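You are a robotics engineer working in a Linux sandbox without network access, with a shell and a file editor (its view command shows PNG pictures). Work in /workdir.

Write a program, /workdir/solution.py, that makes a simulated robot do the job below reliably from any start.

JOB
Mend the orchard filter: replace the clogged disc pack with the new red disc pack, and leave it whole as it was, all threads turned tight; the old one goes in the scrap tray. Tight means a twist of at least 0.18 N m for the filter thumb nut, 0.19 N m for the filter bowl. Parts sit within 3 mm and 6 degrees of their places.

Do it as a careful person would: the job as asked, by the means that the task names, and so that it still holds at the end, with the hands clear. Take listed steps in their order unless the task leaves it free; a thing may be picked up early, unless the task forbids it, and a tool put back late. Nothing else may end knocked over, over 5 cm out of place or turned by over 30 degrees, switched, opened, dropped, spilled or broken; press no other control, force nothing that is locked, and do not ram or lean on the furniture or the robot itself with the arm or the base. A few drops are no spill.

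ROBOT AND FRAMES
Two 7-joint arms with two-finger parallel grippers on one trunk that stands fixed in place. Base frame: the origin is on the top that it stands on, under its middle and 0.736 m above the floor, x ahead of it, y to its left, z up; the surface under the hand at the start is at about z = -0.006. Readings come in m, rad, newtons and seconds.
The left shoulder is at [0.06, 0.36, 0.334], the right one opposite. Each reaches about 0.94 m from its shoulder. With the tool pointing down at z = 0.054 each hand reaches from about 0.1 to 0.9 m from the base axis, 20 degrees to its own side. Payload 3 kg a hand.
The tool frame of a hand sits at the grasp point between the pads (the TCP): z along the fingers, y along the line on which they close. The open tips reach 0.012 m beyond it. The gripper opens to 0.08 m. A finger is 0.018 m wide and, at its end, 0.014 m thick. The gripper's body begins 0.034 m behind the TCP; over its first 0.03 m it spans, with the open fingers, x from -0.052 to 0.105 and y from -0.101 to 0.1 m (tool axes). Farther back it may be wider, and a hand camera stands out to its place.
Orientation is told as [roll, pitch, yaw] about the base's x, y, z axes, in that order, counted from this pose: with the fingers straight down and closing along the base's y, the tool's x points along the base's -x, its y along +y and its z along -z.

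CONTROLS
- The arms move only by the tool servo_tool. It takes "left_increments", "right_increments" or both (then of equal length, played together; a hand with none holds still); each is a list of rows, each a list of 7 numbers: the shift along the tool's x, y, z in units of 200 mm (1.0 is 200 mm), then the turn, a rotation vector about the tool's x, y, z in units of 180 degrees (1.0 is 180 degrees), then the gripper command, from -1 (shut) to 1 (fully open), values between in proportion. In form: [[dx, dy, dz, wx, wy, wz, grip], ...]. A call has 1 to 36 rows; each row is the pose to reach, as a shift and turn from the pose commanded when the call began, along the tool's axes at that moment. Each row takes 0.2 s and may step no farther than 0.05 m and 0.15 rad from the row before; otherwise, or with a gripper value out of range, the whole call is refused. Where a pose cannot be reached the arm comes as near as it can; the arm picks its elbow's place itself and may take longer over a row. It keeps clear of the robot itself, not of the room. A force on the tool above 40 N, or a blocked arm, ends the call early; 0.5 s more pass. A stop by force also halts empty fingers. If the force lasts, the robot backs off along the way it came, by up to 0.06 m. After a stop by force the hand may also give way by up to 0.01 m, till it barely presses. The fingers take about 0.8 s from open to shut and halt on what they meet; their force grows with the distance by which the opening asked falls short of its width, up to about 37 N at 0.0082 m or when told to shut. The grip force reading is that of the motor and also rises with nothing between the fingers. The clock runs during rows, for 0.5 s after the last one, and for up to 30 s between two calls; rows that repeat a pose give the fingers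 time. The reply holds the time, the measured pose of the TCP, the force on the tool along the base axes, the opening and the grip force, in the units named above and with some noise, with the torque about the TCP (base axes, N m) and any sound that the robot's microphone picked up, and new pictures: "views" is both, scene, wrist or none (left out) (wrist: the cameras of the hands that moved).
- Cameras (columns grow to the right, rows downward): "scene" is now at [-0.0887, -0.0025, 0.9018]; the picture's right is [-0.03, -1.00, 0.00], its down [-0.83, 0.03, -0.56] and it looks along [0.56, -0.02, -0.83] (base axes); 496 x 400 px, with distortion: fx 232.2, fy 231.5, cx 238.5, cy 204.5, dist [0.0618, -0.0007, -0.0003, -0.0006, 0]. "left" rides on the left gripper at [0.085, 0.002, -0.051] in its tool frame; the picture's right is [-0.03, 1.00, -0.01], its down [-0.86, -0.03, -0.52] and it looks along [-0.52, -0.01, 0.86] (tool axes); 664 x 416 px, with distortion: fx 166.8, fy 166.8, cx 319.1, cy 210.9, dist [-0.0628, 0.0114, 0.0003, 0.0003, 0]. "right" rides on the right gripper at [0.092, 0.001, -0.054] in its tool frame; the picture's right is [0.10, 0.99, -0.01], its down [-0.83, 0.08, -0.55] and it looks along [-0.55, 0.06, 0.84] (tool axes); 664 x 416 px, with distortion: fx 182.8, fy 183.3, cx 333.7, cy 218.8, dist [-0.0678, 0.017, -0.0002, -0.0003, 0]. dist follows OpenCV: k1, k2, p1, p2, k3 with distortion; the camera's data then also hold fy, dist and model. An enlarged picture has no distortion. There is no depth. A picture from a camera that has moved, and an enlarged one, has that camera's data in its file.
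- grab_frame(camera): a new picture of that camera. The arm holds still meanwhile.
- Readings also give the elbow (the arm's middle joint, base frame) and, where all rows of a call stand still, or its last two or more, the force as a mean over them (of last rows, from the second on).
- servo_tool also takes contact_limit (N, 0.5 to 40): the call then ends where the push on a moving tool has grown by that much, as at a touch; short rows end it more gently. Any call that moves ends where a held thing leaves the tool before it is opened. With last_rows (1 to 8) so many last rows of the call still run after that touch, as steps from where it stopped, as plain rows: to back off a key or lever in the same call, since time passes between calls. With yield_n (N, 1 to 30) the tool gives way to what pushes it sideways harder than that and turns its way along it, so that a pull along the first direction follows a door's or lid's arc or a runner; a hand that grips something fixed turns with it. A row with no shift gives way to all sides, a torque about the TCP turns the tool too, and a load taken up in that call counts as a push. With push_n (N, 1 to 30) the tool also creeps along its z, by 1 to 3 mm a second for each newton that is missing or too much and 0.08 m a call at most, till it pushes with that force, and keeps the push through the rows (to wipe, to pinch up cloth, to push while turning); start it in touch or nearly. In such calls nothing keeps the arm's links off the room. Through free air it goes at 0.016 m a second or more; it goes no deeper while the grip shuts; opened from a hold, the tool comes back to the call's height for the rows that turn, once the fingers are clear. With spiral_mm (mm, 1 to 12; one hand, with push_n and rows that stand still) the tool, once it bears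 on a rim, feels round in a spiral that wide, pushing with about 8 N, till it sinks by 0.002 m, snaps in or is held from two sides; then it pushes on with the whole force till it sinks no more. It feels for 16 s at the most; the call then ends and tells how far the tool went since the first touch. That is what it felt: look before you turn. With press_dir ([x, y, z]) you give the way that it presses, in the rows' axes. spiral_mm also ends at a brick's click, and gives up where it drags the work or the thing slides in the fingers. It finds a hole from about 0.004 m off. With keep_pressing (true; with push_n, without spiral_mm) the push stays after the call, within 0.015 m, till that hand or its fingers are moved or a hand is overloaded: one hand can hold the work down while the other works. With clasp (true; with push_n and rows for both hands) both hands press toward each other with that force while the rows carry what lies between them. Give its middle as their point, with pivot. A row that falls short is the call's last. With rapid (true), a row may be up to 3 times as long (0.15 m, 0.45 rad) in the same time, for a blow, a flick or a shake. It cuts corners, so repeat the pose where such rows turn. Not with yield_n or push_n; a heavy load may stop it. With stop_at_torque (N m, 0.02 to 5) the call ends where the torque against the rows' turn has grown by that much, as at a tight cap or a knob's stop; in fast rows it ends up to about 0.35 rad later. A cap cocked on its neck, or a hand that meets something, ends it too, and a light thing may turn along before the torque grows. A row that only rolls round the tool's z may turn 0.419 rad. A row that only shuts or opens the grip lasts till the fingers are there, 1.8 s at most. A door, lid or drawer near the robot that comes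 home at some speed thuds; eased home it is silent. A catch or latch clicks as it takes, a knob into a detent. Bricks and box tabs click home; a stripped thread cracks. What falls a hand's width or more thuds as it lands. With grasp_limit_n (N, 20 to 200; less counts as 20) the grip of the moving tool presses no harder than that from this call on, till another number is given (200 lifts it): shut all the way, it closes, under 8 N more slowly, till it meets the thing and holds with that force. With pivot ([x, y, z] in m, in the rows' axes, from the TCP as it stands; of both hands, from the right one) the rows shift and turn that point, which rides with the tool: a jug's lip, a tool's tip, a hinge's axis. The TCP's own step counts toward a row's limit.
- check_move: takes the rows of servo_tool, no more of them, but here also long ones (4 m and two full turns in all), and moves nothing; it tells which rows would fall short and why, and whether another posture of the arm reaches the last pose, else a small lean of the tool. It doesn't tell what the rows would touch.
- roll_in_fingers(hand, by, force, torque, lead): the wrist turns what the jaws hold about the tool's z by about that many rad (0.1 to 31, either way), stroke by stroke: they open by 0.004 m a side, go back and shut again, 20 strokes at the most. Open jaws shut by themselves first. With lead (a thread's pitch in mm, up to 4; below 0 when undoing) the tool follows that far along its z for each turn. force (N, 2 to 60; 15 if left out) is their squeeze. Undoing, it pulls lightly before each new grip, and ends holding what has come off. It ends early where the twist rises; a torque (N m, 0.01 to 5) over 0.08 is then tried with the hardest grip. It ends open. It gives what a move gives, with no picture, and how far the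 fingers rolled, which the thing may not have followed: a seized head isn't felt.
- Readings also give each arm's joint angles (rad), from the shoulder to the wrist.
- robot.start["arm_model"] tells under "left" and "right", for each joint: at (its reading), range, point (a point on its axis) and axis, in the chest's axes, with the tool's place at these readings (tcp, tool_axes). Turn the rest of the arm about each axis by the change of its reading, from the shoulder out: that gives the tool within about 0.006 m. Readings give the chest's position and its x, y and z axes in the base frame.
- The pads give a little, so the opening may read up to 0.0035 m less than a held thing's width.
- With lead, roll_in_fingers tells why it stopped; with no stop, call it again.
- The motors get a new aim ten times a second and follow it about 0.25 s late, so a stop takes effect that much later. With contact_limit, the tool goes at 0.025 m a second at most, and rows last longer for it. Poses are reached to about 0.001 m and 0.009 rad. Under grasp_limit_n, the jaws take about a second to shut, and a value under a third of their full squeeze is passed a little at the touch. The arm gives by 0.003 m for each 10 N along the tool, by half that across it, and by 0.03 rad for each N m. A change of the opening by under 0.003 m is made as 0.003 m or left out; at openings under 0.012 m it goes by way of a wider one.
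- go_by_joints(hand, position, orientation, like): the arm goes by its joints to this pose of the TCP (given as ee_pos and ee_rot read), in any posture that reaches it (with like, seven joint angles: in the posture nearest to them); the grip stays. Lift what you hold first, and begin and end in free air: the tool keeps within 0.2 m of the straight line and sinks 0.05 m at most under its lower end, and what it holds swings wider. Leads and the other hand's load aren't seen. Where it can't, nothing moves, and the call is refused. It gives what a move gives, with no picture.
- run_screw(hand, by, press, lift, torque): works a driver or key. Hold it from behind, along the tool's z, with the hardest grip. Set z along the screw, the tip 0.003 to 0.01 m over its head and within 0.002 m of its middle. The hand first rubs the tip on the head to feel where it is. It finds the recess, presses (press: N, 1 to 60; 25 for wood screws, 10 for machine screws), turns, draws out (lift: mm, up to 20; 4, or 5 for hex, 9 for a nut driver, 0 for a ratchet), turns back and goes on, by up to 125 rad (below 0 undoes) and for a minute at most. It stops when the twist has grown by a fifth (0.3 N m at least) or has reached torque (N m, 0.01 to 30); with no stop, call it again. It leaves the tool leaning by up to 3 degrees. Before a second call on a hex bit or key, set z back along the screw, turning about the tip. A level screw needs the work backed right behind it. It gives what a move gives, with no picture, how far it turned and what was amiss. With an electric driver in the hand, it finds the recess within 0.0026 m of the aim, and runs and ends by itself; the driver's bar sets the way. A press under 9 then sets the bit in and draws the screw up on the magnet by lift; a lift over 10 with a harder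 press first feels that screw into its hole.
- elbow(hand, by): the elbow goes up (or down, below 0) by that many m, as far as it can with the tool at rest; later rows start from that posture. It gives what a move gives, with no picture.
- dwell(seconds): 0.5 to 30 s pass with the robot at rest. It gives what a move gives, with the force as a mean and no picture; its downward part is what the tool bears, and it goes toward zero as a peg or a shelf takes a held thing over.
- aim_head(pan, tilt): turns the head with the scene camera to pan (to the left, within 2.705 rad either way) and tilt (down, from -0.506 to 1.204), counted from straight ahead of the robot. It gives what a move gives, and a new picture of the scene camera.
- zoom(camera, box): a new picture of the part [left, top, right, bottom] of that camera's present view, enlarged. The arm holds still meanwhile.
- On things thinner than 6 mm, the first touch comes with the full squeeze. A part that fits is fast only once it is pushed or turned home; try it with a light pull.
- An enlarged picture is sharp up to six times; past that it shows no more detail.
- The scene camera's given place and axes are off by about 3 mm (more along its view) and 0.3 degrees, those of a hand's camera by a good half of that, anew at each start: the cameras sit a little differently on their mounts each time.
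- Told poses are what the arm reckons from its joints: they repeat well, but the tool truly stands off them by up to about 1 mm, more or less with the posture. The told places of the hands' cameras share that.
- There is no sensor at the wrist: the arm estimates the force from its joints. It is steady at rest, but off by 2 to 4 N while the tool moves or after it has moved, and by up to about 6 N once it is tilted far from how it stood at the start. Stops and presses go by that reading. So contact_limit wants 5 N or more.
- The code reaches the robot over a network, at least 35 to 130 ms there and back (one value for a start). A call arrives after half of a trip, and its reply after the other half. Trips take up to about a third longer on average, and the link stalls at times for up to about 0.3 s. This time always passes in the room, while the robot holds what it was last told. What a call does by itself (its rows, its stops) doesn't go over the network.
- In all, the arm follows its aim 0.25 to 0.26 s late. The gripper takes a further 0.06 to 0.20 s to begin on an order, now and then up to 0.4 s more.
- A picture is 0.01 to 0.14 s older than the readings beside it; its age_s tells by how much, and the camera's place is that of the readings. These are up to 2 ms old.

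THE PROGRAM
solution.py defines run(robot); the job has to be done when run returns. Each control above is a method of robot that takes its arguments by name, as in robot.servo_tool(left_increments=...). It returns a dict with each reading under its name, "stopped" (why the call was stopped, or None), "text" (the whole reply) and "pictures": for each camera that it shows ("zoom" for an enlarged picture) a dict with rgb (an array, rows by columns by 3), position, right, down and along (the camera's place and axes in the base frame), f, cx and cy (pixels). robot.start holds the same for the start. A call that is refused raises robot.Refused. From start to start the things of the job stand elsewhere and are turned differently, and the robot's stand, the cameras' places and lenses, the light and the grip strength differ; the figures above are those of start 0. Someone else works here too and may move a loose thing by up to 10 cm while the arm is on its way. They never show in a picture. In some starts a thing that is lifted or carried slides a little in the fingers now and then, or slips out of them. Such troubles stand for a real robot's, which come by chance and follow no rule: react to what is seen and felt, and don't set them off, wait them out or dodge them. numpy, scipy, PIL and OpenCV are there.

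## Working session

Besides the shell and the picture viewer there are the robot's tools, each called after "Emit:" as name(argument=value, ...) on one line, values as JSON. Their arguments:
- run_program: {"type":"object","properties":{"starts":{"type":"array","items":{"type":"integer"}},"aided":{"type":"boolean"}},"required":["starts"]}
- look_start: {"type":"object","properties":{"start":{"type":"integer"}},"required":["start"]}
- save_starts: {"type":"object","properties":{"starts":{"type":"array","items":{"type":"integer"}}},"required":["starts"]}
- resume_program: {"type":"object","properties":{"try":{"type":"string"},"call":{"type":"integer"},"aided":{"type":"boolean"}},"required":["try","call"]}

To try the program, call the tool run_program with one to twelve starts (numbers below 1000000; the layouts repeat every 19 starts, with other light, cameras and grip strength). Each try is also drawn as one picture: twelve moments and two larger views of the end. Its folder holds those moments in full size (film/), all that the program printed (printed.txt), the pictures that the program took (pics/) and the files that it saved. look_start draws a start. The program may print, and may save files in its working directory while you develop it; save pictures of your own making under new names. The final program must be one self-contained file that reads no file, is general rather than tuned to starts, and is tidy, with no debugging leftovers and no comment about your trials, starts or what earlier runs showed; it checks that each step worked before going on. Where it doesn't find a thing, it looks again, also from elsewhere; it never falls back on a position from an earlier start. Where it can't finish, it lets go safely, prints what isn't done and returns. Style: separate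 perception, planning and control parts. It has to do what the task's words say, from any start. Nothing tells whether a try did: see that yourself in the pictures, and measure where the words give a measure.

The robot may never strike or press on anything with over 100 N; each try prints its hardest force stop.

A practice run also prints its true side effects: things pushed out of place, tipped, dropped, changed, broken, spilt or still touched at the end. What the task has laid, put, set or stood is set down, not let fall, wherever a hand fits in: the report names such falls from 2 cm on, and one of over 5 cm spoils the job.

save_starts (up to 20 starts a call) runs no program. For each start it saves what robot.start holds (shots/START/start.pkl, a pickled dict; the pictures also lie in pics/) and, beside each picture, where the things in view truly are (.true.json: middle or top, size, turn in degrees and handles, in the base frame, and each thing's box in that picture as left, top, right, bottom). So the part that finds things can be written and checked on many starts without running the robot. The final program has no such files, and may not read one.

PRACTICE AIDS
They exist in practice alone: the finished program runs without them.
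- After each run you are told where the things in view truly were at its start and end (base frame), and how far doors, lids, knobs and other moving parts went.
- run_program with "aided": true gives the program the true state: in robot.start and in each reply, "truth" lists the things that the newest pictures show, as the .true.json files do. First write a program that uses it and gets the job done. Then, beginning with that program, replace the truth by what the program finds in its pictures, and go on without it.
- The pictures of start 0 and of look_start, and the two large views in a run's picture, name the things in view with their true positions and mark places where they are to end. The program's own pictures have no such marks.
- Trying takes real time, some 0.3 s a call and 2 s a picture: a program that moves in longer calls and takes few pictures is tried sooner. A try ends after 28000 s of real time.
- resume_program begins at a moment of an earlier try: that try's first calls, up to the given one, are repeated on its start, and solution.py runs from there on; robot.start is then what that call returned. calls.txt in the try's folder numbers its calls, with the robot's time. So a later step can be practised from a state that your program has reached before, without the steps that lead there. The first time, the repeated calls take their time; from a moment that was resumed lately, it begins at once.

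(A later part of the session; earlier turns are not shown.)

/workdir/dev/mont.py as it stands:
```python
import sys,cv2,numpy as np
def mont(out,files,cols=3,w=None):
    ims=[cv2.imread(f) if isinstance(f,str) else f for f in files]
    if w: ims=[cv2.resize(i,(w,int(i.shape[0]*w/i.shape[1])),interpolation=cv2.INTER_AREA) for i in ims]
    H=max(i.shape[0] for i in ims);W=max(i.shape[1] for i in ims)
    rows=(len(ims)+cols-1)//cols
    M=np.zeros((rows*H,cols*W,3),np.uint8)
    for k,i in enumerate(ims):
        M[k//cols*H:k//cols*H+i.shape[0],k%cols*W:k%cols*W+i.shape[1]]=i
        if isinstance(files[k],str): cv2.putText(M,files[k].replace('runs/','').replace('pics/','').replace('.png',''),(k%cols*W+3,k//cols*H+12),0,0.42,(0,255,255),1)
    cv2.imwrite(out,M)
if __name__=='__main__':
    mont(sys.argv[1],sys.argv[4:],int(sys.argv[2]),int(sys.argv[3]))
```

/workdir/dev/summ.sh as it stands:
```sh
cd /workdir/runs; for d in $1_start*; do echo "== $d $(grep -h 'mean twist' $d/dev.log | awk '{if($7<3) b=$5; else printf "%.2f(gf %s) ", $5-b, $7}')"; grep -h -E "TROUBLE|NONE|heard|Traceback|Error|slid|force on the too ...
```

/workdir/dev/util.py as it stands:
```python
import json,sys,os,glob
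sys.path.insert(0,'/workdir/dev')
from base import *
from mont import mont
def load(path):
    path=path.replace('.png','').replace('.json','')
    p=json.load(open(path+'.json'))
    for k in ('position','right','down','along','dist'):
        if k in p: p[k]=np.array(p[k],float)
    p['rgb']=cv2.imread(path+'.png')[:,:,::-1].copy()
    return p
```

Emit:
run_program(starts=[21,20,54,41,47,50,53,35,23,25,27,30], aided=true)

```text
start 21: the program ran to its end; ended at 824 s after 578 calls; force stops 0; side effects: none; picture: runs/035_start21/film.png
truly, at the start (base frame, m): filter head middle [0.519, -0.046, 0.077], turned 117.0 degrees; red disc pack middle [0.526, -0.272, 0.016], turned 106.0 degrees; yellow disc pack middle [0.519, -0.046, 0.1], turned 117.0 degrees; blue disc pack middle [0.519, -0.046, 0.122], turned 117.0 degrees; filter collar middle [0.519, -0.046, 0.138], turned 117.0 degrees; filter thumb nut middle [0.519, -0.046, 0.15], turned 117.0 degrees; filter bowl middle [0.519, -0.046, 0.125], turned -150.0 degrees; clogged disc pack middle [0.519, -0.046, 0.078], turned 117.0 degrees; filter scrap top [0.485, 0.227, 0.003], turned 108.0 degrees; scrap tray middle [0.485, 0.227, 0.014], turned 108.0 degrees
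truly, at the end (base frame, m): filter head middle [0.519, -0.046, 0.077], turned 117.0 degrees; red disc pack middle [0.518, -0.047, 0.078], turned 90.0 degrees; yellow disc pack middle [0.519, -0.046, 0.1], turned 87.0 degrees; blue disc pack middle [0.519, -0.046, 0.122], turned 102.0 degrees; filter collar middle [0.518, -0.046, 0.137], turned -153.0 degrees; filter thumb nut middle [0.519, -0.046, 0.15], turned -20.0 degrees; filter bowl middle [0.519, -0.046, 0.124], turned 55.0 degrees; clogged disc pack middle [0.483, 0.231, 0.014], turned 177.0 degrees; filter scrap top [0.485, 0.227, 0.003], turned 108.0 degrees; orange t-shirt middle [0.275, -0.551, 0.035], its own corners (two of the hem, then the upper outer ends) [[0.344, -0.541, 0.006], [0.287, -0.551, 0.006], [0.231, -0.46, 0.006], [0.342, -0.626, 0.006]], the middle of its top edge [0.17, -0.551, 0.006], 22% lying open; small wash basket middle [0.277, -0.546, 0.032], turned 97.0 degrees
The filter is mended, and the clogged pack is in the tray.

start 20: the program ran to its end; ended at 827 s after 548 calls; force stops 0; side effects: none; picture: runs/035_start20/film.png
truly, at the start (base frame, m): filter head middle [0.49, -0.037, 0.078], turned 129.0 degrees; red disc pack middle [0.525, -0.292, 0.018], turned 100.0 degrees; yellow disc pack middle [0.49, -0.037, 0.1], turned 129.0 degrees; blue disc pack middle [0.49, -0.037, 0.122], turned 129.0 degrees; filter collar middle [0.49, -0.037, 0.138], turned 129.0 degrees; filter thumb nut middle [0.49, -0.037, 0.153], turned -101.0 degrees; filter bowl middle [0.49, -0.037, 0.127], turned -21.0 degrees; clogged disc pack middle [0.49, -0.037, 0.078], turned 129.0 degrees; filter scrap top [0.405, 0.178, 0.003], turned 92.0 degrees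; filter spares board middle [0.536, -0.327, 0.008], turned 107.0 degrees
truly, at the end (base frame, m): filter head middle [0.49, -0.037, 0.078], turned 129.0 degrees; red disc pack middle [0.49, -0.038, 0.078], turned -126.0 degrees; yellow disc pack middle [0.49, -0.038, 0.1], turned 119.0 degrees; blue disc pack middle [0.49, -0.038, 0.122], turned 176.0 degrees; filter collar middle [0.49, -0.038, 0.138], turned 108.0 degrees; filter thumb nut middle [0.49, -0.037, 0.151], turned -141.0 degrees; filter bowl middle [0.49, -0.037, 0.125], turned -124.0 degrees; clogged disc pack middle [0.412, 0.178, 0.014], turned 10.0 degrees; filter scrap top [0.405, 0.178, 0.003], turned 92.0 degrees; orange t-shirt middle [0.308, -0.594, 0.037], its own corners (two of the hem, then the upper outer ends) [[0.373, -0.578, 0.007], [0.319, -0.594, 0.007], [0.255, -0.509, 0.006], [0.378, -0.657, 0.006]], the middle of its top edge [0.205, -0.606, 0.007], 21% lying open; small wash basket middle [0.302, -0.586, 0.032], turned 103.0 degrees
Trying again, since a part slipped out of the fingers.
The filter is mended, and the clogged pack is in the tray.

start 54: the program ran to its end; ended at 823 s after 557 calls; force stops 0; side effects: none; picture: runs/035_start54/film.png
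truly, at the start (base frame, m): filter head middle [0.415, -0.022, 0.077], turned 124.0 degrees; red disc pack middle [0.614, -0.109, 0.016], turned 155.0 degrees; yellow disc pack middle [0.415, -0.022, 0.099], turned 124.0 degrees; blue disc pack middle [0.415, -0.022, 0.121], turned 124.0 degrees; filter collar middle [0.415, -0.022, 0.137], turned 124.0 degrees; filter thumb nut middle [0.415, -0.022, 0.151], turned -138.0 degrees; filter bowl middle [0.415, -0.022, 0.124], turned 124.0 degrees; clogged disc pack middle [0.415, -0.022, 0.077], turned 124.0 degrees; filter scrap top [0.195, 0.214, 0.002], turned 160.0 degrees; filter spares board middle [0.603, -0.187, 0.007], turned 92.0 degrees; orchard filter leaflet middle [0.239, -0.211, 0.131], turned 139.0 degrees; scrap tray middle [0.195, 0.214, 0.013], turned 160.0 degrees
truly, at the end (base frame, m): filter head middle [0.415, -0.022, 0.077], turned 124.0 degrees; red disc pack middle [0.415, -0.021, 0.077], turned -165.0 degrees; yellow disc pack middle [0.414, -0.022, 0.099], turned 125.0 degrees; blue disc pack middle [0.415, -0.022, 0.121], turned 139.0 degrees; filter collar middle [0.415, -0.022, 0.137], turned 123.0 degrees; filter thumb nut middle [0.415, -0.022, 0.15], turned -174.0 degrees; filter bowl middle [0.415, -0.022, 0.124], turned 128.0 degrees; clogged disc pack middle [0.195, 0.209, 0.013], turned 5.0 degrees; filter scrap top [0.195, 0.214, 0.002], turned 160.0 degrees; orange t-shirt middle [0.555, -0.532, 0.036], its own corners (two of the hem, then the upper outer ends) [[0.599, -0.481, 0.006], [0.564, -0.525, 0.006], [0.462, -0.493, 0.005], [0.649, -0.543, 0.005]], the middle of its top edge [0.478, -0.602, 0.006], 21% lying open; small wash basket middle [0.545, -0.528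, 0.031], turned 138.0 degrees
The filter is mended, and the clogged pack is in the tray.

start 41: the program ran to its end; ended at 821 s after 567 calls; force stops 0; side effects: none; picture: runs/035_start41/film.png
truly, at the start (base frame, m): filter head middle [0.317, -0.025, 0.07], turned 134.0 degrees; red disc pack middle [0.471, -0.183, 0.003], turned 134.0 degrees; yellow disc pack middle [0.317, -0.025, 0.093], turned 134.0 degrees; blue disc pack middle [0.317, -0.025, 0.115], turned 134.0 degrees; filter collar middle [0.317, -0.025, 0.131], turned 134.0 degrees; filter thumb nut middle [0.317, -0.025, 0.145], turned -74.0 degrees; filter bowl middle [0.317, -0.025, 0.117], turned 134.0 degrees; clogged disc pack middle [0.317, -0.025, 0.071], turned 134.0 degrees; filter scrap top [0.177, 0.25, -0.004], turned 125.0 degrees; filter spares board middle [0.556, -0.139, 0.001], turned 148.0 degrees
truly, at the end (base frame, m): filter head middle [0.317, -0.025, 0.07], turned 134.0 degrees; red disc pack middle [0.317, -0.025, 0.071], turned -166.0 degrees; yellow disc pack middle [0.317, -0.025, 0.093], turned 134.0 degrees; blue disc pack middle [0.317, -0.025, 0.115], turned -105.0 degrees; filter collar middle [0.317, -0.025, 0.131], turned -46.0 degrees; filter thumb nut middle [0.317, -0.025, 0.144], turned -138.0 degrees; filter bowl middle [0.317, -0.025, 0.117], turned -159.0 degrees; clogged disc pack middle [0.192, 0.23, 0.007], turned 0.0 degrees; filter scrap top [0.177, 0.25, -0.004], turned 125.0 degrees; orange t-shirt middle [0.522, -0.522, 0.029], its own corners (two of the hem, then the upper outer ends) [[0.567, -0.472, -0.001], [0.531, -0.516, -0.001], [0.43, -0.481, -0.001], [0.616, -0.535, -0.001]], the middle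 of its top edge [0.443, -0.59, 0.0], 21% lying open; small wash basket middle [0.512, -0.518, 0.025], turned 137.0 degrees
The filter is mended, and the clogged pack is in the tray.

start 47: the program ran to its end; ended at 805 s after 572 calls; force stops 0; side effects: none; picture: runs/035_start47/film.png
truly, at the start (base frame, m): filter head middle [0.472, 0.09, 0.078], turned 157.0 degrees; red disc pack middle [0.607, -0.072, 0.019], turned 152.0 degrees; yellow disc pack middle [0.472, 0.09, 0.101], turned 157.0 degrees; blue disc pack middle [0.472, 0.09, 0.123], turned 157.0 degrees; filter collar middle [0.472, 0.09, 0.139], turned 157.0 degrees; filter thumb nut middle [0.472, 0.09, 0.152], turned -74.0 degrees; filter bowl middle [0.472, 0.09, 0.127], turned -43.0 degrees; clogged disc pack middle [0.472, 0.09, 0.079], turned 157.0 degrees; filter scrap top [0.193, 0.159, 0.004], turned 131.0 degrees; filter spares board middle [0.645, -0.101, 0.009], turned 170.0 degrees; orchard filter leaflet middle [0.229, -0.246, 0.132], turned 141.0 degrees
truly, at the end (base frame, m): filter head middle [0.472, 0.09, 0.078], turned 157.0 degrees; red disc pack middle [0.472, 0.09, 0.079], turned 151.0 degrees; yellow disc pack middle [0.472, 0.09, 0.101], turned 128.0 degrees; blue disc pack middle [0.472, 0.09, 0.123], turned -116.0 degrees; filter collar middle [0.472, 0.09, 0.139], turned -38.0 degrees; filter thumb nut middle [0.472, 0.09, 0.152], turned -128.0 degrees; filter bowl middle [0.472, 0.09, 0.125], turned 78.0 degrees; clogged disc pack middle [0.19, 0.166, 0.015], turned 52.0 degrees; filter scrap top [0.193, 0.159, 0.004], turned 131.0 degrees; orange t-shirt middle [0.602, -0.489, 0.037], its own corners (two of the hem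, then the upper outer ends) [[0.641, -0.434, 0.007], [0.611, -0.481, 0.007], [0.506, -0.461, 0.007], [0.697, -0.49, 0.007]], the middle of its top edge [0.533, -0.567, 0.008], 21% lying open
Trying again, since the arm was held up.
The filter is mended, and the clogged pack is in the tray.

start 50: the program ran to its end; ended at 920 s after 641 calls; force stops 0; side effects: none; picture: runs/035_start50/film.png
truly, at the start (base frame, m): filter head middle [0.328, -0.057, 0.076], turned 131.0 degrees; red disc pack middle [0.542, -0.136, 0.017], turned 141.0 degrees; filter collar middle [0.328, -0.057, 0.137], turned 131.0 degrees; filter thumb nut middle [0.328, -0.057, 0.151], turned -79.0 degrees; filter bowl middle [0.328, -0.057, 0.126], turned 57.0 degrees; filter scrap top [0.194, 0.13, 0.002], turned 152.0 degrees; orange t-shirt middle [0.558, -0.506, 0.036], its own corners (two of the hem, then the upper outer ends) [[0.598, -0.452, 0.006], [0.566, -0.499, 0.006], [0.462, -0.473, 0.005], [0.652, -0.51, 0.005]], the middle of its top edge [0.485, -0.58, 0.006], 21% lying open; small wash basket middle [0.548, -0.503, 0.031], turned 142.0 degrees; filter spares board middle [0.56, -0.077, 0.007], turned 180.0 degrees
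truly, at the end (base frame, m): filter head middle [0.328, -0.057, 0.076], turned 131.0 degrees; red disc pack middle [0.328, -0.057, 0.077], turned 156.0 degrees; yellow disc pack middle [0.328, -0.057, 0.099], turned 132.0 degrees; blue disc pack middle [0.328, -0.058, 0.121], turned 117.0 degrees; filter collar middle [0.328, -0.058, 0.137], turned 132.0 degrees; filter thumb nut middle [0.328, -0.057, 0.15], turned -114.0 degrees; filter bowl middle [0.328, -0.057, 0.124], turned -108.0 degrees; clogged disc pack middle [0.19, 0.13, 0.013], turned 87.0 degrees; filter scrap top [0.194, 0.13, 0.002], turned 152.0 degrees; orange t-shirt middle [0.558, -0.506, 0.036], its own corners (two of the hem, then the upper outer ends) [[0.598, -0.452, 0.006], [0.566, -0.499, 0.006], [0.462, -0.473, 0.005], [0.652, -0.51, 0.005]], the middle of its top edge [0.485, -0.58, 0.006], 21% lying open; small wash basket middle [0.548, -0.503, 0.031], turned 142.0 degrees
Trying again, since the scrap tray is not to be seen.
The filter is mended, and the clogged pack is in the tray.

start 53: the program ran to its end; ended at 403 s after 256 calls; force stops 0; side effects: none; picture: runs/035_start53/film.png
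truly, at the start (base frame, m): filter head middle [0.406, 0.083, 0.075], turned 162.0 degrees; red disc pack middle [0.534, -0.085, 0.015], turned 133.0 degrees; yellow disc pack middle [0.406, 0.083, 0.097], turned 162.0 degrees; blue disc pack middle [0.406, 0.083, 0.119], turned 162.0 degrees; filter collar middle [0.406, 0.083, 0.135], turned 162.0 degrees; filter thumb nut middle [0.406, 0.083, 0.15], turned 82.0 degrees; filter bowl middle [0.406, 0.083, 0.122], turned 162.0 degrees; clogged disc pack middle [0.406, 0.083, 0.075], turned 162.0 degrees; filter scrap top [0.149, 0.143, 0.0], turned 128.0 degrees; filter spares board middle [0.569, -0.088, 0.005], turned -162.0 degrees; orchard filter leaflet middle [0.26, -0.235, 0.129], turned 133.0 degrees
truly, at the end (base frame, m): filter head middle [0.406, 0.083, 0.075], turned 162.0 degrees; red disc pack middle [0.534, -0.085, 0.015], turned 133.0 degrees; yellow disc pack middle [0.421, -0.1, 0.007], turned 87.0 degrees; blue disc pack middle [0.66, 0.02, 0.007], turned 177.0 degrees; filter collar middle [0.3, 0.24, 0.001], turned -153.0 degrees; filter thumb nut middle [0.56, 0.039, 0.004], turned -137.0 degrees; filter bowl middle [0.72, -0.2, 0.066], turned -65.0 degrees; clogged disc pack middle [0.321, -0.038, 0.007], turned 106.0 degrees; filter scrap top [0.149, 0.143, 0.0], turned 128.0 degrees
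Trying again, since the clogged disc pack found no footing.
Trying again, since the clogged disc pack found no footing.
Trying again, since the arm has no room to get there.
Trying again, since the arm has no room to get there.
Trying again, since the arm has no room to get there.
Could not put the clogged pack in the tray, since the arm was held up.
Not done: the clogged pack is not in the tray.
Not done: the red disc pack is not on the filter.
Not done: the yellow disc pack is not on the filter.
Not done: the blue disc pack is not on the filter.
Not done: the collar is not on the filter.
Not done: the thumb nut is not on the filter.
Not done: the bowl is not on the filter.

start 35: the program ran to its end; ended at 931 s after 654 calls; force stops 0; side effects: none; picture: runs/035_start35/film.png
truly, at the start (base frame, m): filter head middle [0.415, -0.022, 0.077], turned 124.0 degrees; red disc pack middle [0.614, -0.109, 0.016], turned 155.0 degrees; yellow disc pack middle [0.415, -0.022, 0.099], turned 124.0 degrees; blue disc pack middle [0.415, -0.022, 0.121], turned 124.0 degrees; filter collar middle [0.415, -0.022, 0.137], turned 124.0 degrees; filter thumb nut middle [0.415, -0.022, 0.151], turned -138.0 degrees; filter bowl middle [0.415, -0.022, 0.124], turned 124.0 degrees; clogged disc pack middle [0.415, -0.022, 0.077], turned 124.0 degrees; filter scrap top [0.195, 0.214, 0.002], turned 160.0 degrees; filter spares board middle [0.603, -0.187, 0.007], turned 92.0 degrees
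truly, at the end (base frame, m): filter head middle [0.415, -0.022, 0.077], turned 124.0 degrees; red disc pack middle [0.414, -0.022, 0.077], turned -46.0 degrees; yellow disc pack middle [0.414, -0.022, 0.099], turned 126.0 degrees; blue disc pack middle [0.414, -0.022, 0.121], turned 171.0 degrees; filter collar middle [0.415, -0.022, 0.137], turned -132.0 degrees; filter thumb nut middle [0.415, -0.022, 0.15], turned -105.0 degrees; filter bowl middle [0.415, -0.022, 0.124], turned 172.0 degrees; clogged disc pack middle [0.196, 0.21, 0.013], turned 4.0 degrees; filter scrap top [0.195, 0.214, 0.002], turned 160.0 degrees; orange t-shirt middle [0.555, -0.533, 0.036], its own corners (two of the hem, then the upper outer ends) [[0.599, -0.482, 0.006], [0.564, -0.526, 0.006], [0.462, -0.493, 0.005], [0.649, -0.543, 0.005]], the middle of its top edge [0.478, -0.602, 0.006], 21% lying open; small wash basket middle [0.545, -0.529, 0.031], turned 138.0 degrees
Trying again, since a part slipped out of the fingers.
The filter is mended, and the clogged pack is in the tray.

start 23: the program ran to its end; ended at 871 s after 593 calls; force stops 0; side effects: none; picture: runs/035_start23/film.png
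truly, at the start (base frame, m): filter head middle [0.592, -0.045, 0.071], turned 101.0 degrees; red disc pack middle [0.506, -0.27, 0.01], turned 92.0 degrees; yellow disc pack middle [0.592, -0.045, 0.094], turned 101.0 degrees; blue disc pack middle [0.592, -0.045, 0.116], turned 101.0 degrees; filter collar middle [0.592, -0.045, 0.132], turned 101.0 degrees; filter thumb nut middle [0.592, -0.045, 0.146], turned -54.0 degrees; filter bowl middle [0.592, -0.045, 0.119], turned 101.0 degrees; clogged disc pack middle [0.592, -0.045, 0.072], turned 101.0 degrees; filter scrap top [0.461, 0.184, -0.003], turned 111.0 degrees; scrap tray middle [0.461, 0.184, 0.008], turned 111.0 degrees; filter spares board middle [0.587, -0.242, 0.002], turned 144.0 degrees
truly, at the end (base frame, m): filter head middle [0.591, -0.047, 0.071], turned 101.0 degrees; red disc pack middle [0.592, -0.047, 0.072], turned 177.0 degrees; yellow disc pack middle [0.592, -0.046, 0.094], turned 56.0 degrees; blue disc pack middle [0.591, -0.047, 0.116], turned 176.0 degrees; filter collar middle [0.591, -0.046, 0.132], turned 178.0 degrees; filter thumb nut middle [0.591, -0.047, 0.145], turned 130.0 degrees; filter bowl middle [0.591, -0.047, 0.119], turned -116.0 degrees; clogged disc pack middle [0.466, 0.18, 0.008], turned 146.0 degrees; filter scrap top [0.461, 0.184, -0.003], turned 111.0 degrees; orange t-shirt middle [0.299, -0.586, 0.031], its own corners (two of the hem, then the upper outer ends) [[0.365, -0.571, 0.001], [0.311, -0.586, 0.001], [0.247, -0.5, 0.0], [0.369, -0.65, 0.0]], the middle of its top edge [0.196, -0.597, 0.001], 21% lying open; small wash basket middle [0.294, -0.577, 0.026], turned 102.0 degrees
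Trying again, since the collar was not down on its seat.
The filter is mended, and the clogged pack is in the tray.

start 25: the program ran to its end; ended at 957 s after 650 calls; force stops 0; side effects: none; picture: runs/035_start25/film.png
truly, at the start (base frame, m): filter head middle [0.401, -0.093, 0.071], turned 106.0 degrees; red disc pack middle [0.557, -0.252, 0.004], turned 118.0 degrees; yellow disc pack middle [0.401, -0.093, 0.094], turned 106.0 degrees; blue disc pack middle [0.401, -0.093, 0.116], turned 106.0 degrees; filter collar middle [0.401, -0.093, 0.132], turned 106.0 degrees; filter thumb nut middle [0.401, -0.093, 0.146], turned 104.0 degrees; filter bowl middle [0.401, -0.093, 0.119], turned 106.0 degrees; clogged disc pack middle [0.401, -0.093, 0.072], turned 106.0 degrees; filter scrap top [0.395, 0.149, -0.003], turned 103.0 degrees; filter spares board middle [0.508, -0.336, 0.002], turned 122.0 degrees
truly, at the end (base frame, m): filter head middle [0.401, -0.093, 0.071], turned 106.0 degrees; red disc pack middle [0.402, -0.093, 0.072], turned 148.0 degrees; yellow disc pack middle [0.401, -0.093, 0.094], turned 91.0 degrees; blue disc pack middle [0.401, -0.093, 0.116], turned -97.0 degrees; filter collar middle [0.401, -0.093, 0.132], turned -59.0 degrees; filter thumb nut middle [0.401, -0.093, 0.145], turned -147.0 degrees; filter bowl middle [0.401, -0.093, 0.119], turned 175.0 degrees; clogged disc pack middle [0.408, 0.149, 0.008], turned 31.0 degrees; filter scrap top [0.395, 0.149, -0.003], turned 103.0 degrees; orange t-shirt middle [0.286, -0.603, 0.031], its own corners (two of the hem, then the upper outer ends) [[0.351, -0.588, 0.001], [0.297, -0.603, 0.001], [0.234, -0.517, 0.0], [0.355, -0.667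, 0.0]], the middle of its top edge [0.182, -0.613, 0.001], 21% lying open; small wash basket middle [0.28, -0.594, 0.026], turned 102.0 degrees
Trying again, since a part slipped out of the fingers.
Trying again, since the thumb nut has not taken its thread.
Trying again, since the thumb nut has not taken its thread.
The filter is mended, and the clogged pack is in the tray.

start 27: the program ran to its end; ended at 836 s after 584 calls; force stops 0; side effects: none; picture: runs/035_start27/film.png
truly, at the start (base frame, m): filter head middle [0.477, -0.162, 0.069], turned 67.0 degrees; red disc pack middle [0.499, -0.391, 0.007], turned 79.0 degrees; yellow disc pack middle [0.477, -0.162, 0.092], turned 67.0 degrees; blue disc pack middle [0.477, -0.162, 0.114], turned 67.0 degrees; filter collar middle [0.477, -0.162, 0.13], turned 67.0 degrees; filter thumb nut middle [0.477, -0.162, 0.142], turned 67.0 degrees; filter bowl middle [0.477, -0.162, 0.119], turned -12.0 degrees; clogged disc pack middle [0.477, -0.162, 0.07], turned 67.0 degrees; filter scrap top [0.507, 0.128, -0.005], turned 90.0 degrees; scrap tray middle [0.507, 0.128, 0.006], turned 90.0 degrees; filter spares board middle [0.578, -0.371, 0.0], turned 131.0 degrees
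truly, at the end (base frame, m): filter head middle [0.477, -0.162, 0.069], turned 67.0 degrees; red disc pack middle [0.477, -0.161, 0.07], turned 129.0 degrees; yellow disc pack middle [0.477, -0.162, 0.092], turned 67.0 degrees; blue disc pack middle [0.477, -0.162, 0.114], turned 115.0 degrees; filter collar middle [0.477, -0.162, 0.129], turned 97.0 degrees; filter thumb nut middle [0.477, -0.162, 0.142], turned 10.0 degrees; filter bowl middle [0.477, -0.162, 0.116], turned -75.0 degrees; clogged disc pack middle [0.497, 0.127, 0.006], turned 157.0 degrees; filter scrap top [0.507, 0.128, -0.005], turned 90.0 degrees; orange t-shirt middle [0.229, -0.593, 0.028], its own corners (two of the hem, then the upper outer ends) [[0.296, -0.59, -0.002], [0.24, -0.595, -0.002], [0.194, -0.499, -0.002], [0.285, -0.669, -0.002]], the middle of its top edge [0.126, -0.584, -0.002], 21% lying open; small wash basket middle [0.225, -0.583, 0.024], turned 91.0 degrees
The filter is mended, and the clogged pack is in the tray.

start 30: the program ran to its end; ended at 805 s after 559 calls; force stops 0; side effects: none; picture: runs/035_start30/film.png
truly, at the start (base frame, m): filter head middle [0.556, 0.053, 0.069], turned 126.0 degrees; red disc pack middle [0.601, -0.172, 0.007], turned 118.0 degrees; yellow disc pack middle [0.556, 0.053, 0.092], turned 126.0 degrees; blue disc pack middle [0.556, 0.053, 0.114], turned 126.0 degrees; filter collar middle [0.556, 0.053, 0.13], turned 126.0 degrees; filter thumb nut middle [0.556, 0.053, 0.143], turned 126.0 degrees; filter bowl middle [0.556, 0.053, 0.117], turned -115.0 degrees; clogged disc pack middle [0.556, 0.053, 0.07], turned 126.0 degrees; filter scrap top [0.423, 0.282, -0.005], turned 106.0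 degrees; scrap tray middle [0.423, 0.282, 0.006], turned 106.0 degrees; filter spares board middle [0.531, -0.224, 0.0], turned 89.0 degrees
truly, at the end (base frame, m): filter head middle [0.556, 0.053, 0.069], turned 126.0 degrees; red disc pack middle [0.556, 0.053, 0.07], turned -99.0 degrees; yellow disc pack middle [0.556, 0.054, 0.092], turned 127.0 degrees; blue disc pack middle [0.557, 0.053, 0.114], turned 103.0 degrees; filter collar middle [0.556, 0.053, 0.13], turned 126.0 degrees; filter thumb nut middle [0.556, 0.053, 0.143], turned -65.0 degrees; filter bowl middle [0.556, 0.053, 0.116], turned 60.0 degrees; clogged disc pack middle [0.418, 0.277, 0.006], turned 157.0 degrees; filter scrap top [0.423, 0.282, -0.005], turned 106.0 degrees; orange t-shirt middle [0.307, -0.521, 0.028], its own corners (two of the hem, then the upper outer ends) [[0.372, -0.503, -0.002], [0.319, -0.52, -0.002], [0.252, -0.437, -0.002], [0.38, -0.582, -0.002]], the middle of its top edge [0.205, -0.536, -0.001], 21% lying open; small wash basket middle [0.302, -0.512, 0.024], turned 105.0 degrees
Trying again, since a part slipped out of the fingers.
The filter is mended, and the clogged pack is in the tray.
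```

```bash
cd /workdir && sh dev/summ.sh 035 10; cat runs/035_*/dev.log | grep PRED | awk '{w[NR]=$5; m[NR]=$7; e[NR]=$9} END{print NR}' ; cat runs/035_*/dev.log | grep PRED | awk '{print $5,$7,$9}' | python3 -c "
import sys,numpy as np
a=np.loadtxt(sys.stdin); print(np.percentile(a,[50,90,99,100],axis=0))"; grep -c UNCLEAR runs/035_*/dev.log
```

```text
== 035_start20 0.30(gf 35) 0.33(gf 35) 
[140 245] TROUBLE a part slipped out of the fingers
== 035_start21 0.07(gf 40) 0.34(gf 41) 0.56(gf 41) 
== 035_start23 0.38(gf 36) 0.43(gf 36) 
[373 567] TROUBLE the collar was not down on its seat
== 035_start25 0.30(gf 33) 0.02(gf 32) -0.04(gf 32) 0.46(gf 32) 
[366 564] TROUBLE a part slipped out of the fingers
[373 571]    find_loose thumb nut [0.07, 0.2] NONE 0.8s
[402 610] TROUBLE the thumb nut has not taken its thread
[420 632] TROUBLE the thumb nut has not taken its thread
== 035_start27 0.05(gf 34) 0.38(gf 34) 0.53(gf 34) 
[269 427]    find_loose blue disc pack [0.11, 0.43] NONE 1.2s
== 035_start30 0.36(gf 27) 0.44(gf 27) 
[290 446] TROUBLE a part slipped out of the fingers
== 035_start35 0.35(gf 37) 0.43(gf 38) 
[114 201]     servo_tool heard: thud|stopped in row 11 (right hand): the held thing left the tool; the commanded pose is now the measured one z 143.8 F [ 0.2 -0.9  1.3] T
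[114 201] TROUBLE a part slipped out of the fingers
[125 210]    find_loose thumb nut [0.12, 0.41] NONE 0.7s
[347 518]    find_loose blue disc pack [0.14, 0.34] NONE 1.3s
== 035_start41 0.33(gf 27) 0.38(gf 26) 
== 035_start47 -0.04(gf 44) 0.43(gf 44) 0.69(gf 44) 
[567 794] TROUBLE the arm was held up
== 035_start50 -0.02(gf 29) 0.32(gf 28) 0.49(gf 28) 
[224 373] TROUBLE the scrap tray is not to be seen
== 035_start53 
[193 323] TROUBLE the clogged disc pack found no footing
[206 350] TROUBLE the clogged disc pack found no footing
[216 365] TROUBLE the arm has no room to get there
[225 371] TROUBLE the arm has no room to get there
[234 377] TROUBLE the arm has no room to get there
[247 387] TROUBLE the arm was held up
== 035_start54 0.43(gf 41) 0.57(gf 40) 
529
[[  1.     1.     1.  ]
 [  3.     3.     4.  ]
 [ 10.72  26.    43.44]
 [ 44.    94.   159.  ]]
runs/035_start20/dev.log:0
runs/035_start21/dev.log:2
runs/035_start23/dev.log:30
runs/035_start25/dev.log:0
runs/035_start27/dev.log:0
runs/035_start30/dev.log:2
runs/035_start35/dev.log:0
runs/035_start41/dev.log:2
runs/035_start47/dev.log:0
runs/035_start50/dev.log:0
runs/035_start53/dev.log:0
runs/035_start54/dev.log:8
```

```bash
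cd /workdir && grep -n "discard" runs/035_start53/dev.log | head; awk '/discard/{f=1} f' runs/035_start53/dev.log | grep -v PRED | cut -c1-220 | awk '{k=$3" "$4; if(k==p && ($3=="check:"||$3=="UNCLEAR")){n++} else {if(n)print "      ... x" n; n=0; print}; p=k}' | head -120
```

```text
73:[169 283] discard
86:[193 323] discard
97:[206 350] discard
107:[216 365] discard
116:[225 371] discard
125:[234 377] discard
[169 283] discard
[169 283] take_off clogged disc pack
[172 288]    at [406.  83.  83.] yaw 135 tilt 42 gaps [25. 25. 25. 15.] q [ 0.9  0.4  0.2  2.  -0.8  1.2 -0.8]
[174 288]    find_upright clogged disc pack [0.94] off [-0.1 -0.2  0.8] lean 0.0 ERR [0.3 0.1 1.1] lean 0.0/0 0.1s
[185 306]    find_held clogged disc pack [0.79] hold [-6.   0.   6.7] tilt 42.1 (was [-5.6 -0.6  6.2] 41.9) ERR [ 0.3 -0.2  0.3] lean 0.3/0 0.1s
[187 311]    at [116. 110.  22.] yaw 30 tilt 34 gaps [   1.  -19. -189. -229.] q [1.1 0.5 0.2 2.2 0.4 1.  0.5]
[188 313]     servo_tool stopped in row 7 (right hand): TOUCH z 47.0 F [-1.6 -0.1 -1. ] Tz 0.28 w 0.041
[189 314] survey
[192 323]    at [ 400. -600.  420.] yaw 0 tilt 0 gaps [172. 172. 172. 172.] q [ 0.4 -0.7 -0.8  2.3 -0.5  1.4 -0.2]
[193 323] TROUBLE the clogged disc pack found no footing
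[193 323] discard
[195 326]    find_held clogged disc pack [0.78] hold [-6.3 -0.   6.1] tilt 41.0 (was [-6.   0.   6.7] 42.1) ERR [ 0.3 -0.3  0.4] lean 41.0/39 0.1s
[196 328] elbow     elbow [-0.2 -0.5 -0.4  2.3 -0.2  1.3 -0.5] None
[199 337]    at [115. 110.  22.] yaw 30 tilt 33 gaps [   2.  -23. -187. -206.] q [0.6 0.6 0.7 2.2 0.  0.9 0.8]
[200 339]     servo_tool stopped in row 7 (right hand): TOUCH z 47.4 F [-2.2 -0.4 -0.7] Tz 0.3 w 0.0406
[201 340] survey
[202 341] elbow     elbow [0.9 0.4 0.4 2.2 0.3 1.  0.6] None
[205 350]    at [ 400. -600.  420.] yaw 0 tilt 0 gaps [172. 172. 172. 172.] q [ 0.2 -0.6 -0.7  2.3 -0.4  1.4 -0.3]
[206 350] TROUBLE the clogged disc pack found no footing
[206 350] discard
[208 353]    find_held clogged disc pack [0.73] hold [-5.4  0.   6.3] tilt 41.2 (was [-6.3 -0.   6.1] 41.0) ERR [-0.5  0.4  0.4] lean 41.0/38 0.1s
[209 353]    check:  row 15, 16 (row 15: the arm would meet the other arm; short by 0.011 m and 0.017 rad; another posture of the arm reaches 
[212 362]    at [107. 121.  22.] yaw 30 tilt 33 gaps [   1.  -14. -207. -244.] q [1.  0.5 0.4 2.2 0.3 0.9 0.6]
[213 364]     servo_tool stopped in row 7 (right hand): TOUCH z 47.3 F [ 1.   0.  -1.6] Tz 0.31 w 0.0403
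[214 365] survey
[215 365]    check:  row 3 (row 3: the arm would meet the other arm; short by 0.038 m and 0.0 rad; another posture of the arm reaches the last
      ... x1
[216 365] TROUBLE the arm has no room to get there
[216 365] discard
[218 366]    find_held clogged disc pack [0.74] hold [-6.3 -0.1  6.8] tilt 40.6 (was [-5.4  0.   6.3] 41.2) ERR [ 0.1 -0.5 -0.1] lean 7.3/5 0.1s
[219 366]    check:  row 4, 5, 6 (row 4: the arm would meet the other arm; short by 0.005 m and 0.0 rad; another posture of the arm reaches th
[221 368]    at [106. 121.  23.] yaw 30 tilt 33 gaps [   3.  -12. -205. -243.] q [0.9 0.5 0.4 2.2 0.3 0.9 0.6]
[222 370]     servo_tool stopped in row 7 (right hand): TOUCH z 47.3 F [ 1.7 -0.7  1.5] Tz 0.18 w 0.0403
[223 371] survey
[224 371]    check:  row 3 (row 3: the arm would meet the other arm; short by 0.035 m and 0.0 rad; another posture of the arm reaches the last
      ... x1
[225 371] TROUBLE the arm has no room to get there
[225 371] discard
[227 372]    find_held clogged disc pack [0.74] hold [-6.1 -0.1  6.7] tilt 40.4 (was [-6.3 -0.1  6.8] 40.6) ERR [ 0.3 -0.6  0.1] lean 7.8/5 0.1s
[228 372]    check:  row 5, 6 (row 5: the arm would meet the other arm; short by 0.035 m and 0.0 rad; another posture of the arm reaches the l
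[230 374]    at [106. 121.  22.] yaw 30 tilt 32 gaps [   3.  -12. -205. -243.] q [0.9 0.5 0.4 2.2 0.3 0.9 0.6]
[231 376]     servo_tool stopped in row 7 (right hand): TOUCH z 47.1 F [-0.4  1.8  0.6] Tz 0.28 w 0.0403
[232 377] survey
[233 377]    check:  row 3 (row 3: the arm would meet the other arm; short by 0.035 m and 0.0 rad; another posture of the arm reaches the last
      ... x1
[234 377] TROUBLE the arm has no room to get there
[234 377] discard
[236 378]    find_held clogged disc pack [0.71] hold [-5.9 -0.   6.7] tilt 40.0 (was [-6.1 -0.1  6.7] 40.4) ERR [-0.1  0.3  0.7] lean 7.4/4 0.1s
[237 378]    check:  row 5, 6 (row 5: the arm would meet the other arm; short by 0.035 m and 0.0 rad; another posture of the arm reaches the l
[239 379]    at [106. 121.  22.] yaw 30 tilt 32 gaps [   3.  -11. -205. -243.] q [0.9 0.5 0.4 2.2 0.3 0.9 0.6]
[240 381]     servo_tool stopped in row 7 (right hand): TOUCH z 47.0 F [-1.1 -0.3 -0.4] Tz 0.31 w 0.0403
[241 383] survey
[242 383]    check:  row 3 (row 3: the arm would meet the other arm; short by 0.035 m and 0.0 rad; another posture of the arm reaches the last
[244 384]     servo_tool right hand out of reach, approached as far as the arm can: row 4 (row 4: the arm would meet the other arm; short by 0.011 m and 0.0 rad) z 222.1 F [-2.1 -1.  -2.3] Tz 0.08 w 0.0403
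[246 386]     servo_tool right hand out of reach, approached as far as the arm can: row 1 (row 1: the arm would meet the other arm; short by 0.016 m and 0.0 rad) z 222.6 F [-2.3 -1.8 -2.4] Tz 0.07 w 0.0403
[247 387] TROUBLE the arm was held up
[247 387] finish
[247 387] park clogged disc pack
[248 387]    check:  row 1 (row 1: the arm would meet the other arm; short by 0.035 m and 0.0 rad; another posture of the arm reaches the last
[250 391]    at [320. -40.  17.] yaw 90 tilt 40 gaps [   5.    5.  -40. -120.] q [ 0.7  0.5  0.3  2.2 -0.5  1.1 -0.2]
[251 394]     servo_tool stopped in row 10 (right hand): TOUCH z 18.2 F [ 0.9 -2.1 -0.9] Tz 0.08 w 0.0403
[256 403]    at [ 400. -600.  420.] yaw 0 tilt 0 gaps [172. 172. 172. 172.] q [ 0.  -0.5 -0.5  2.3 -0.3  1.3 -0.4]
```

View /workdir/runs/035_start53/film.png

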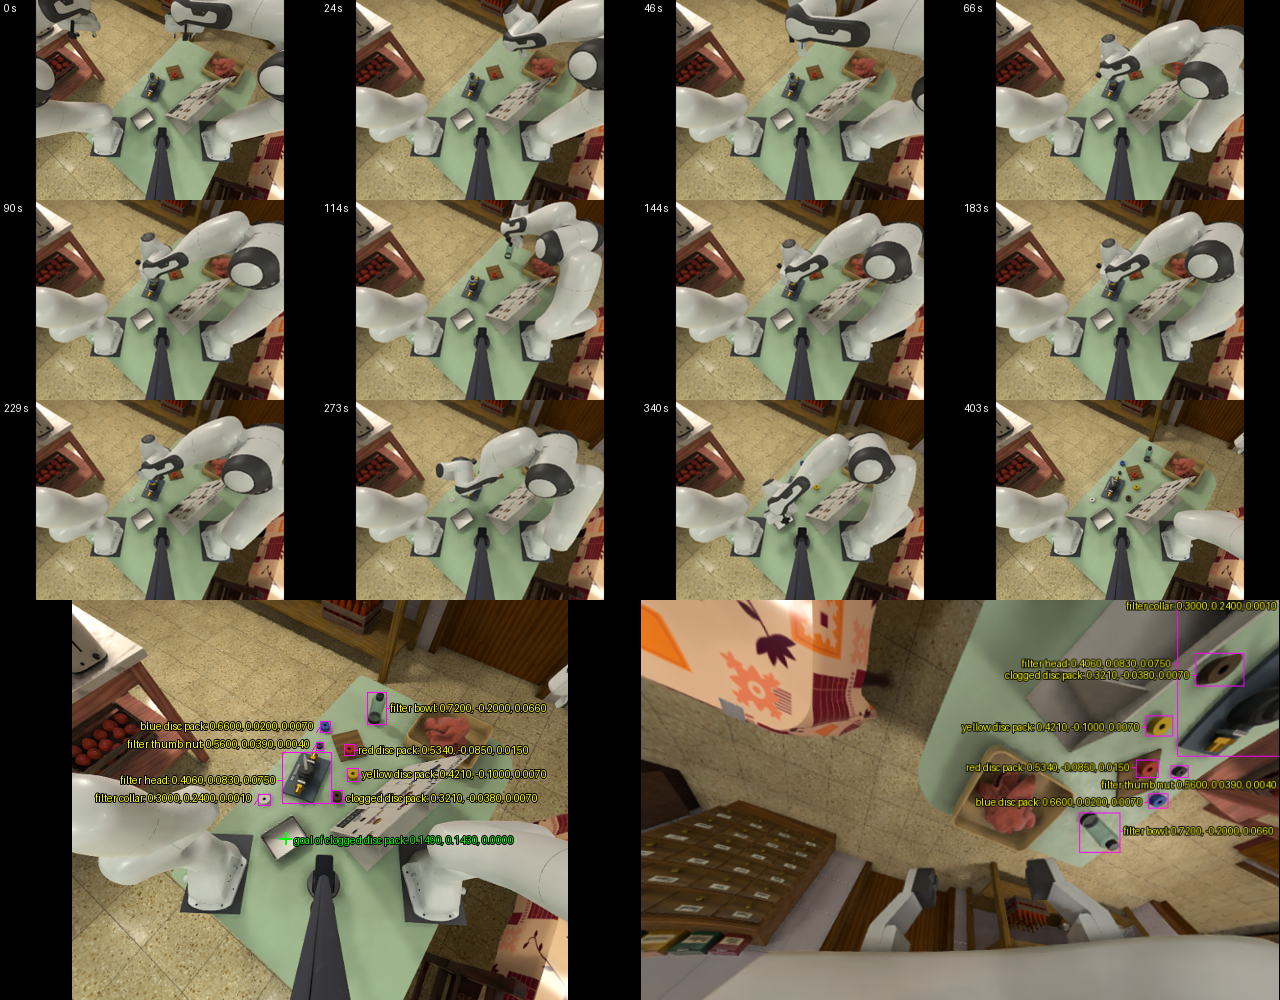

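```bash
cd /workdir && cat dev/lib.py dev/t9.py; ls runs/035_start53/*overview* runs/035_start53/b*.pkl; python3 - <<'E'
import pickle,numpy as np,glob
for f in sorted(glob.glob('/workdir/runs/035_start53/b*.pkl')):
    d=pickle.load(open(f,'rb')); p,R=d['places']['scrap tray']; print(f[-8:],np.round(p*1000),np.degrees(np.arctan2(R[1,0],R[0,0])).round())
E
```

```text
import glob,pickle,json,sys,time
for _f in sorted(glob.glob('/workdir/src/*.py')): exec(compile(open(_f).read(),_f,'exec'))
sys.path.insert(0,'/workdir/dev')
from mont import mont
from util import load, truth
np.set_printoptions(precision=4,suppress=True,linewidth=200)
def tool_of(r): return Pose(r['right_ee_pos'],Rotation.from_euler('xyz',r['right_ee_rot']).as_matrix()@FINGERS_DOWN)
def draw(pic,shape,pose,im=None,col=(0,0,255),txt=None):
    if im is None: im=np.ascontiguousarray(pic.rgb[:,:,::-1].astype(np.uint8))
    for u,v in pic.project(pic.outline(shape,pose)[0]): cv2.circle(im,(int(u*16),int(v*16)),20,col,-1,cv2.LINE_AA,4)
    if txt: cv2.putText(im,txt,(5,25),0,0.8,(0,0,255),2)
    return im
S7=[1,2,3,4,6,8,9,12,15,16]
def log7(s): return pickle.load(open(f'/workdir/runs/007_start{s}/log.pkl','rb'))
def log13(s): return pickle.load(open(f'/workdir/runs/0{13 if s<10 else 14}_start{s}/log.pkl','rb'))
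_THINGS={t.name:t for t in list(globals().values()) if isinstance(t,Thing)}
def dec(x):
    k,v=x
    return Picture(v) if k=='pic' else _THINGS[v] if k=='thing' else Pose(*v) if k=='pose' else [dec(y) for y in v] if k=='list' else v
def case(f):
    n,a,r,t=pickle.load(open(f,'rb')); return n,[dec(x) for x in a],dec(r),t
def show_case(f):
    n,a,r,t=case(f); pic=a[0]; im=np.ascontiguousarray(pic.rgb[:,:,::-1].astype(np.uint8))
    if isinstance(r,Pose) and isinstance(a[1],Thing): draw(pic,a[1].shape,a[2]@r if n=='find_held' else r,im)
    cv2.putText(im,f.replace('runs/',''),(5,20),0,0.6,(0,0,255),2); return im
def bench_of(f):
    d=pickle.load(open(f,'rb')); b=Bench(); b.places={_THINGS[k]:Pose(*v) for k,v in d['places'].items()}; b.stack=[_THINGS[k] for k in d['stack']]
    b.clutter=d['clutter'].astype(float); b.on_table=d['on_table']
    return b,_THINGS.get(d['load']),d['hold'] and Pose(*d['hold']),Pose(*d['aim']),d
exec(open('/workdir/dev/lib.py').read())
ims=[]
for f in sys.argv[1:]:
    n,a,r,t=case(f); pic,table=a; ov=Overview(pic,table)
    im=np.ascontiguousarray(pic.rgb[:,:,::-1].astype(np.uint8))
    im2=im.copy(); im2[ov.bare_pixels]=(im2[ov.bare_pixels]*0.5+[0,0,120]).astype(np.uint8)
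    e=ov.on_table&~ndimage.binary_erosion(ov.on_table)
    for u,v in pic.project(ov.ground[e]): cv2.circle(im2,(int(u),int(v)),1,(255,0,0),-1)
    for th,col in ((HEAD,(0,0,255)),(BOARD,(255,0,0)),(TRAY,(255,0,255))):
        p=ov.find_flat(th); print(f,th.name,p and p.p)
        if p: draw(pic,th.shape,p,im,col); ov.explain(th,p)
    ims+=[im,im2]
mont('/workdir/my/show.png',ims,2,700)
runs/035_start53/b055.pkl
runs/035_start53/b102.pkl
runs/035_start53/b124.pkl
runs/035_start53/b144.pkl
runs/035_start53/b164.pkl
runs/035_start53/b169.pkl
runs/035_start53/b193.pkl
runs/035_start53/b206.pkl
runs/035_start53/b216.pkl
runs/035_start53/b225.pkl
runs/035_start53/b234.pkl
runs/035_start53/b247.pkl
runs/035_start53/f007_overview.pkl
runs/035_start53/f020_overview.pkl
runs/035_start53/f193_overview.pkl
runs/035_start53/f206_overview.pkl
b055.pkl [118. 130.  -4.] 129.0
b102.pkl [118. 130.  -4.] 129.0
b124.pkl [118. 130.  -4.] 129.0
b144.pkl [118. 130.  -4.] 129.0
b164.pkl [118. 130.  -4.] 129.0
b169.pkl [118. 130.  -4.] 129.0
b193.pkl [118. 130.  -4.] 129.0
b206.pkl [118. 130.  -4.] 129.0
b216.pkl [118. 130.  -4.] 129.0
b225.pkl [118. 130.  -4.] 129.0
b234.pkl [118. 130.  -4.] 129.0
b247.pkl [118. 130.  -4.] 129.0
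```

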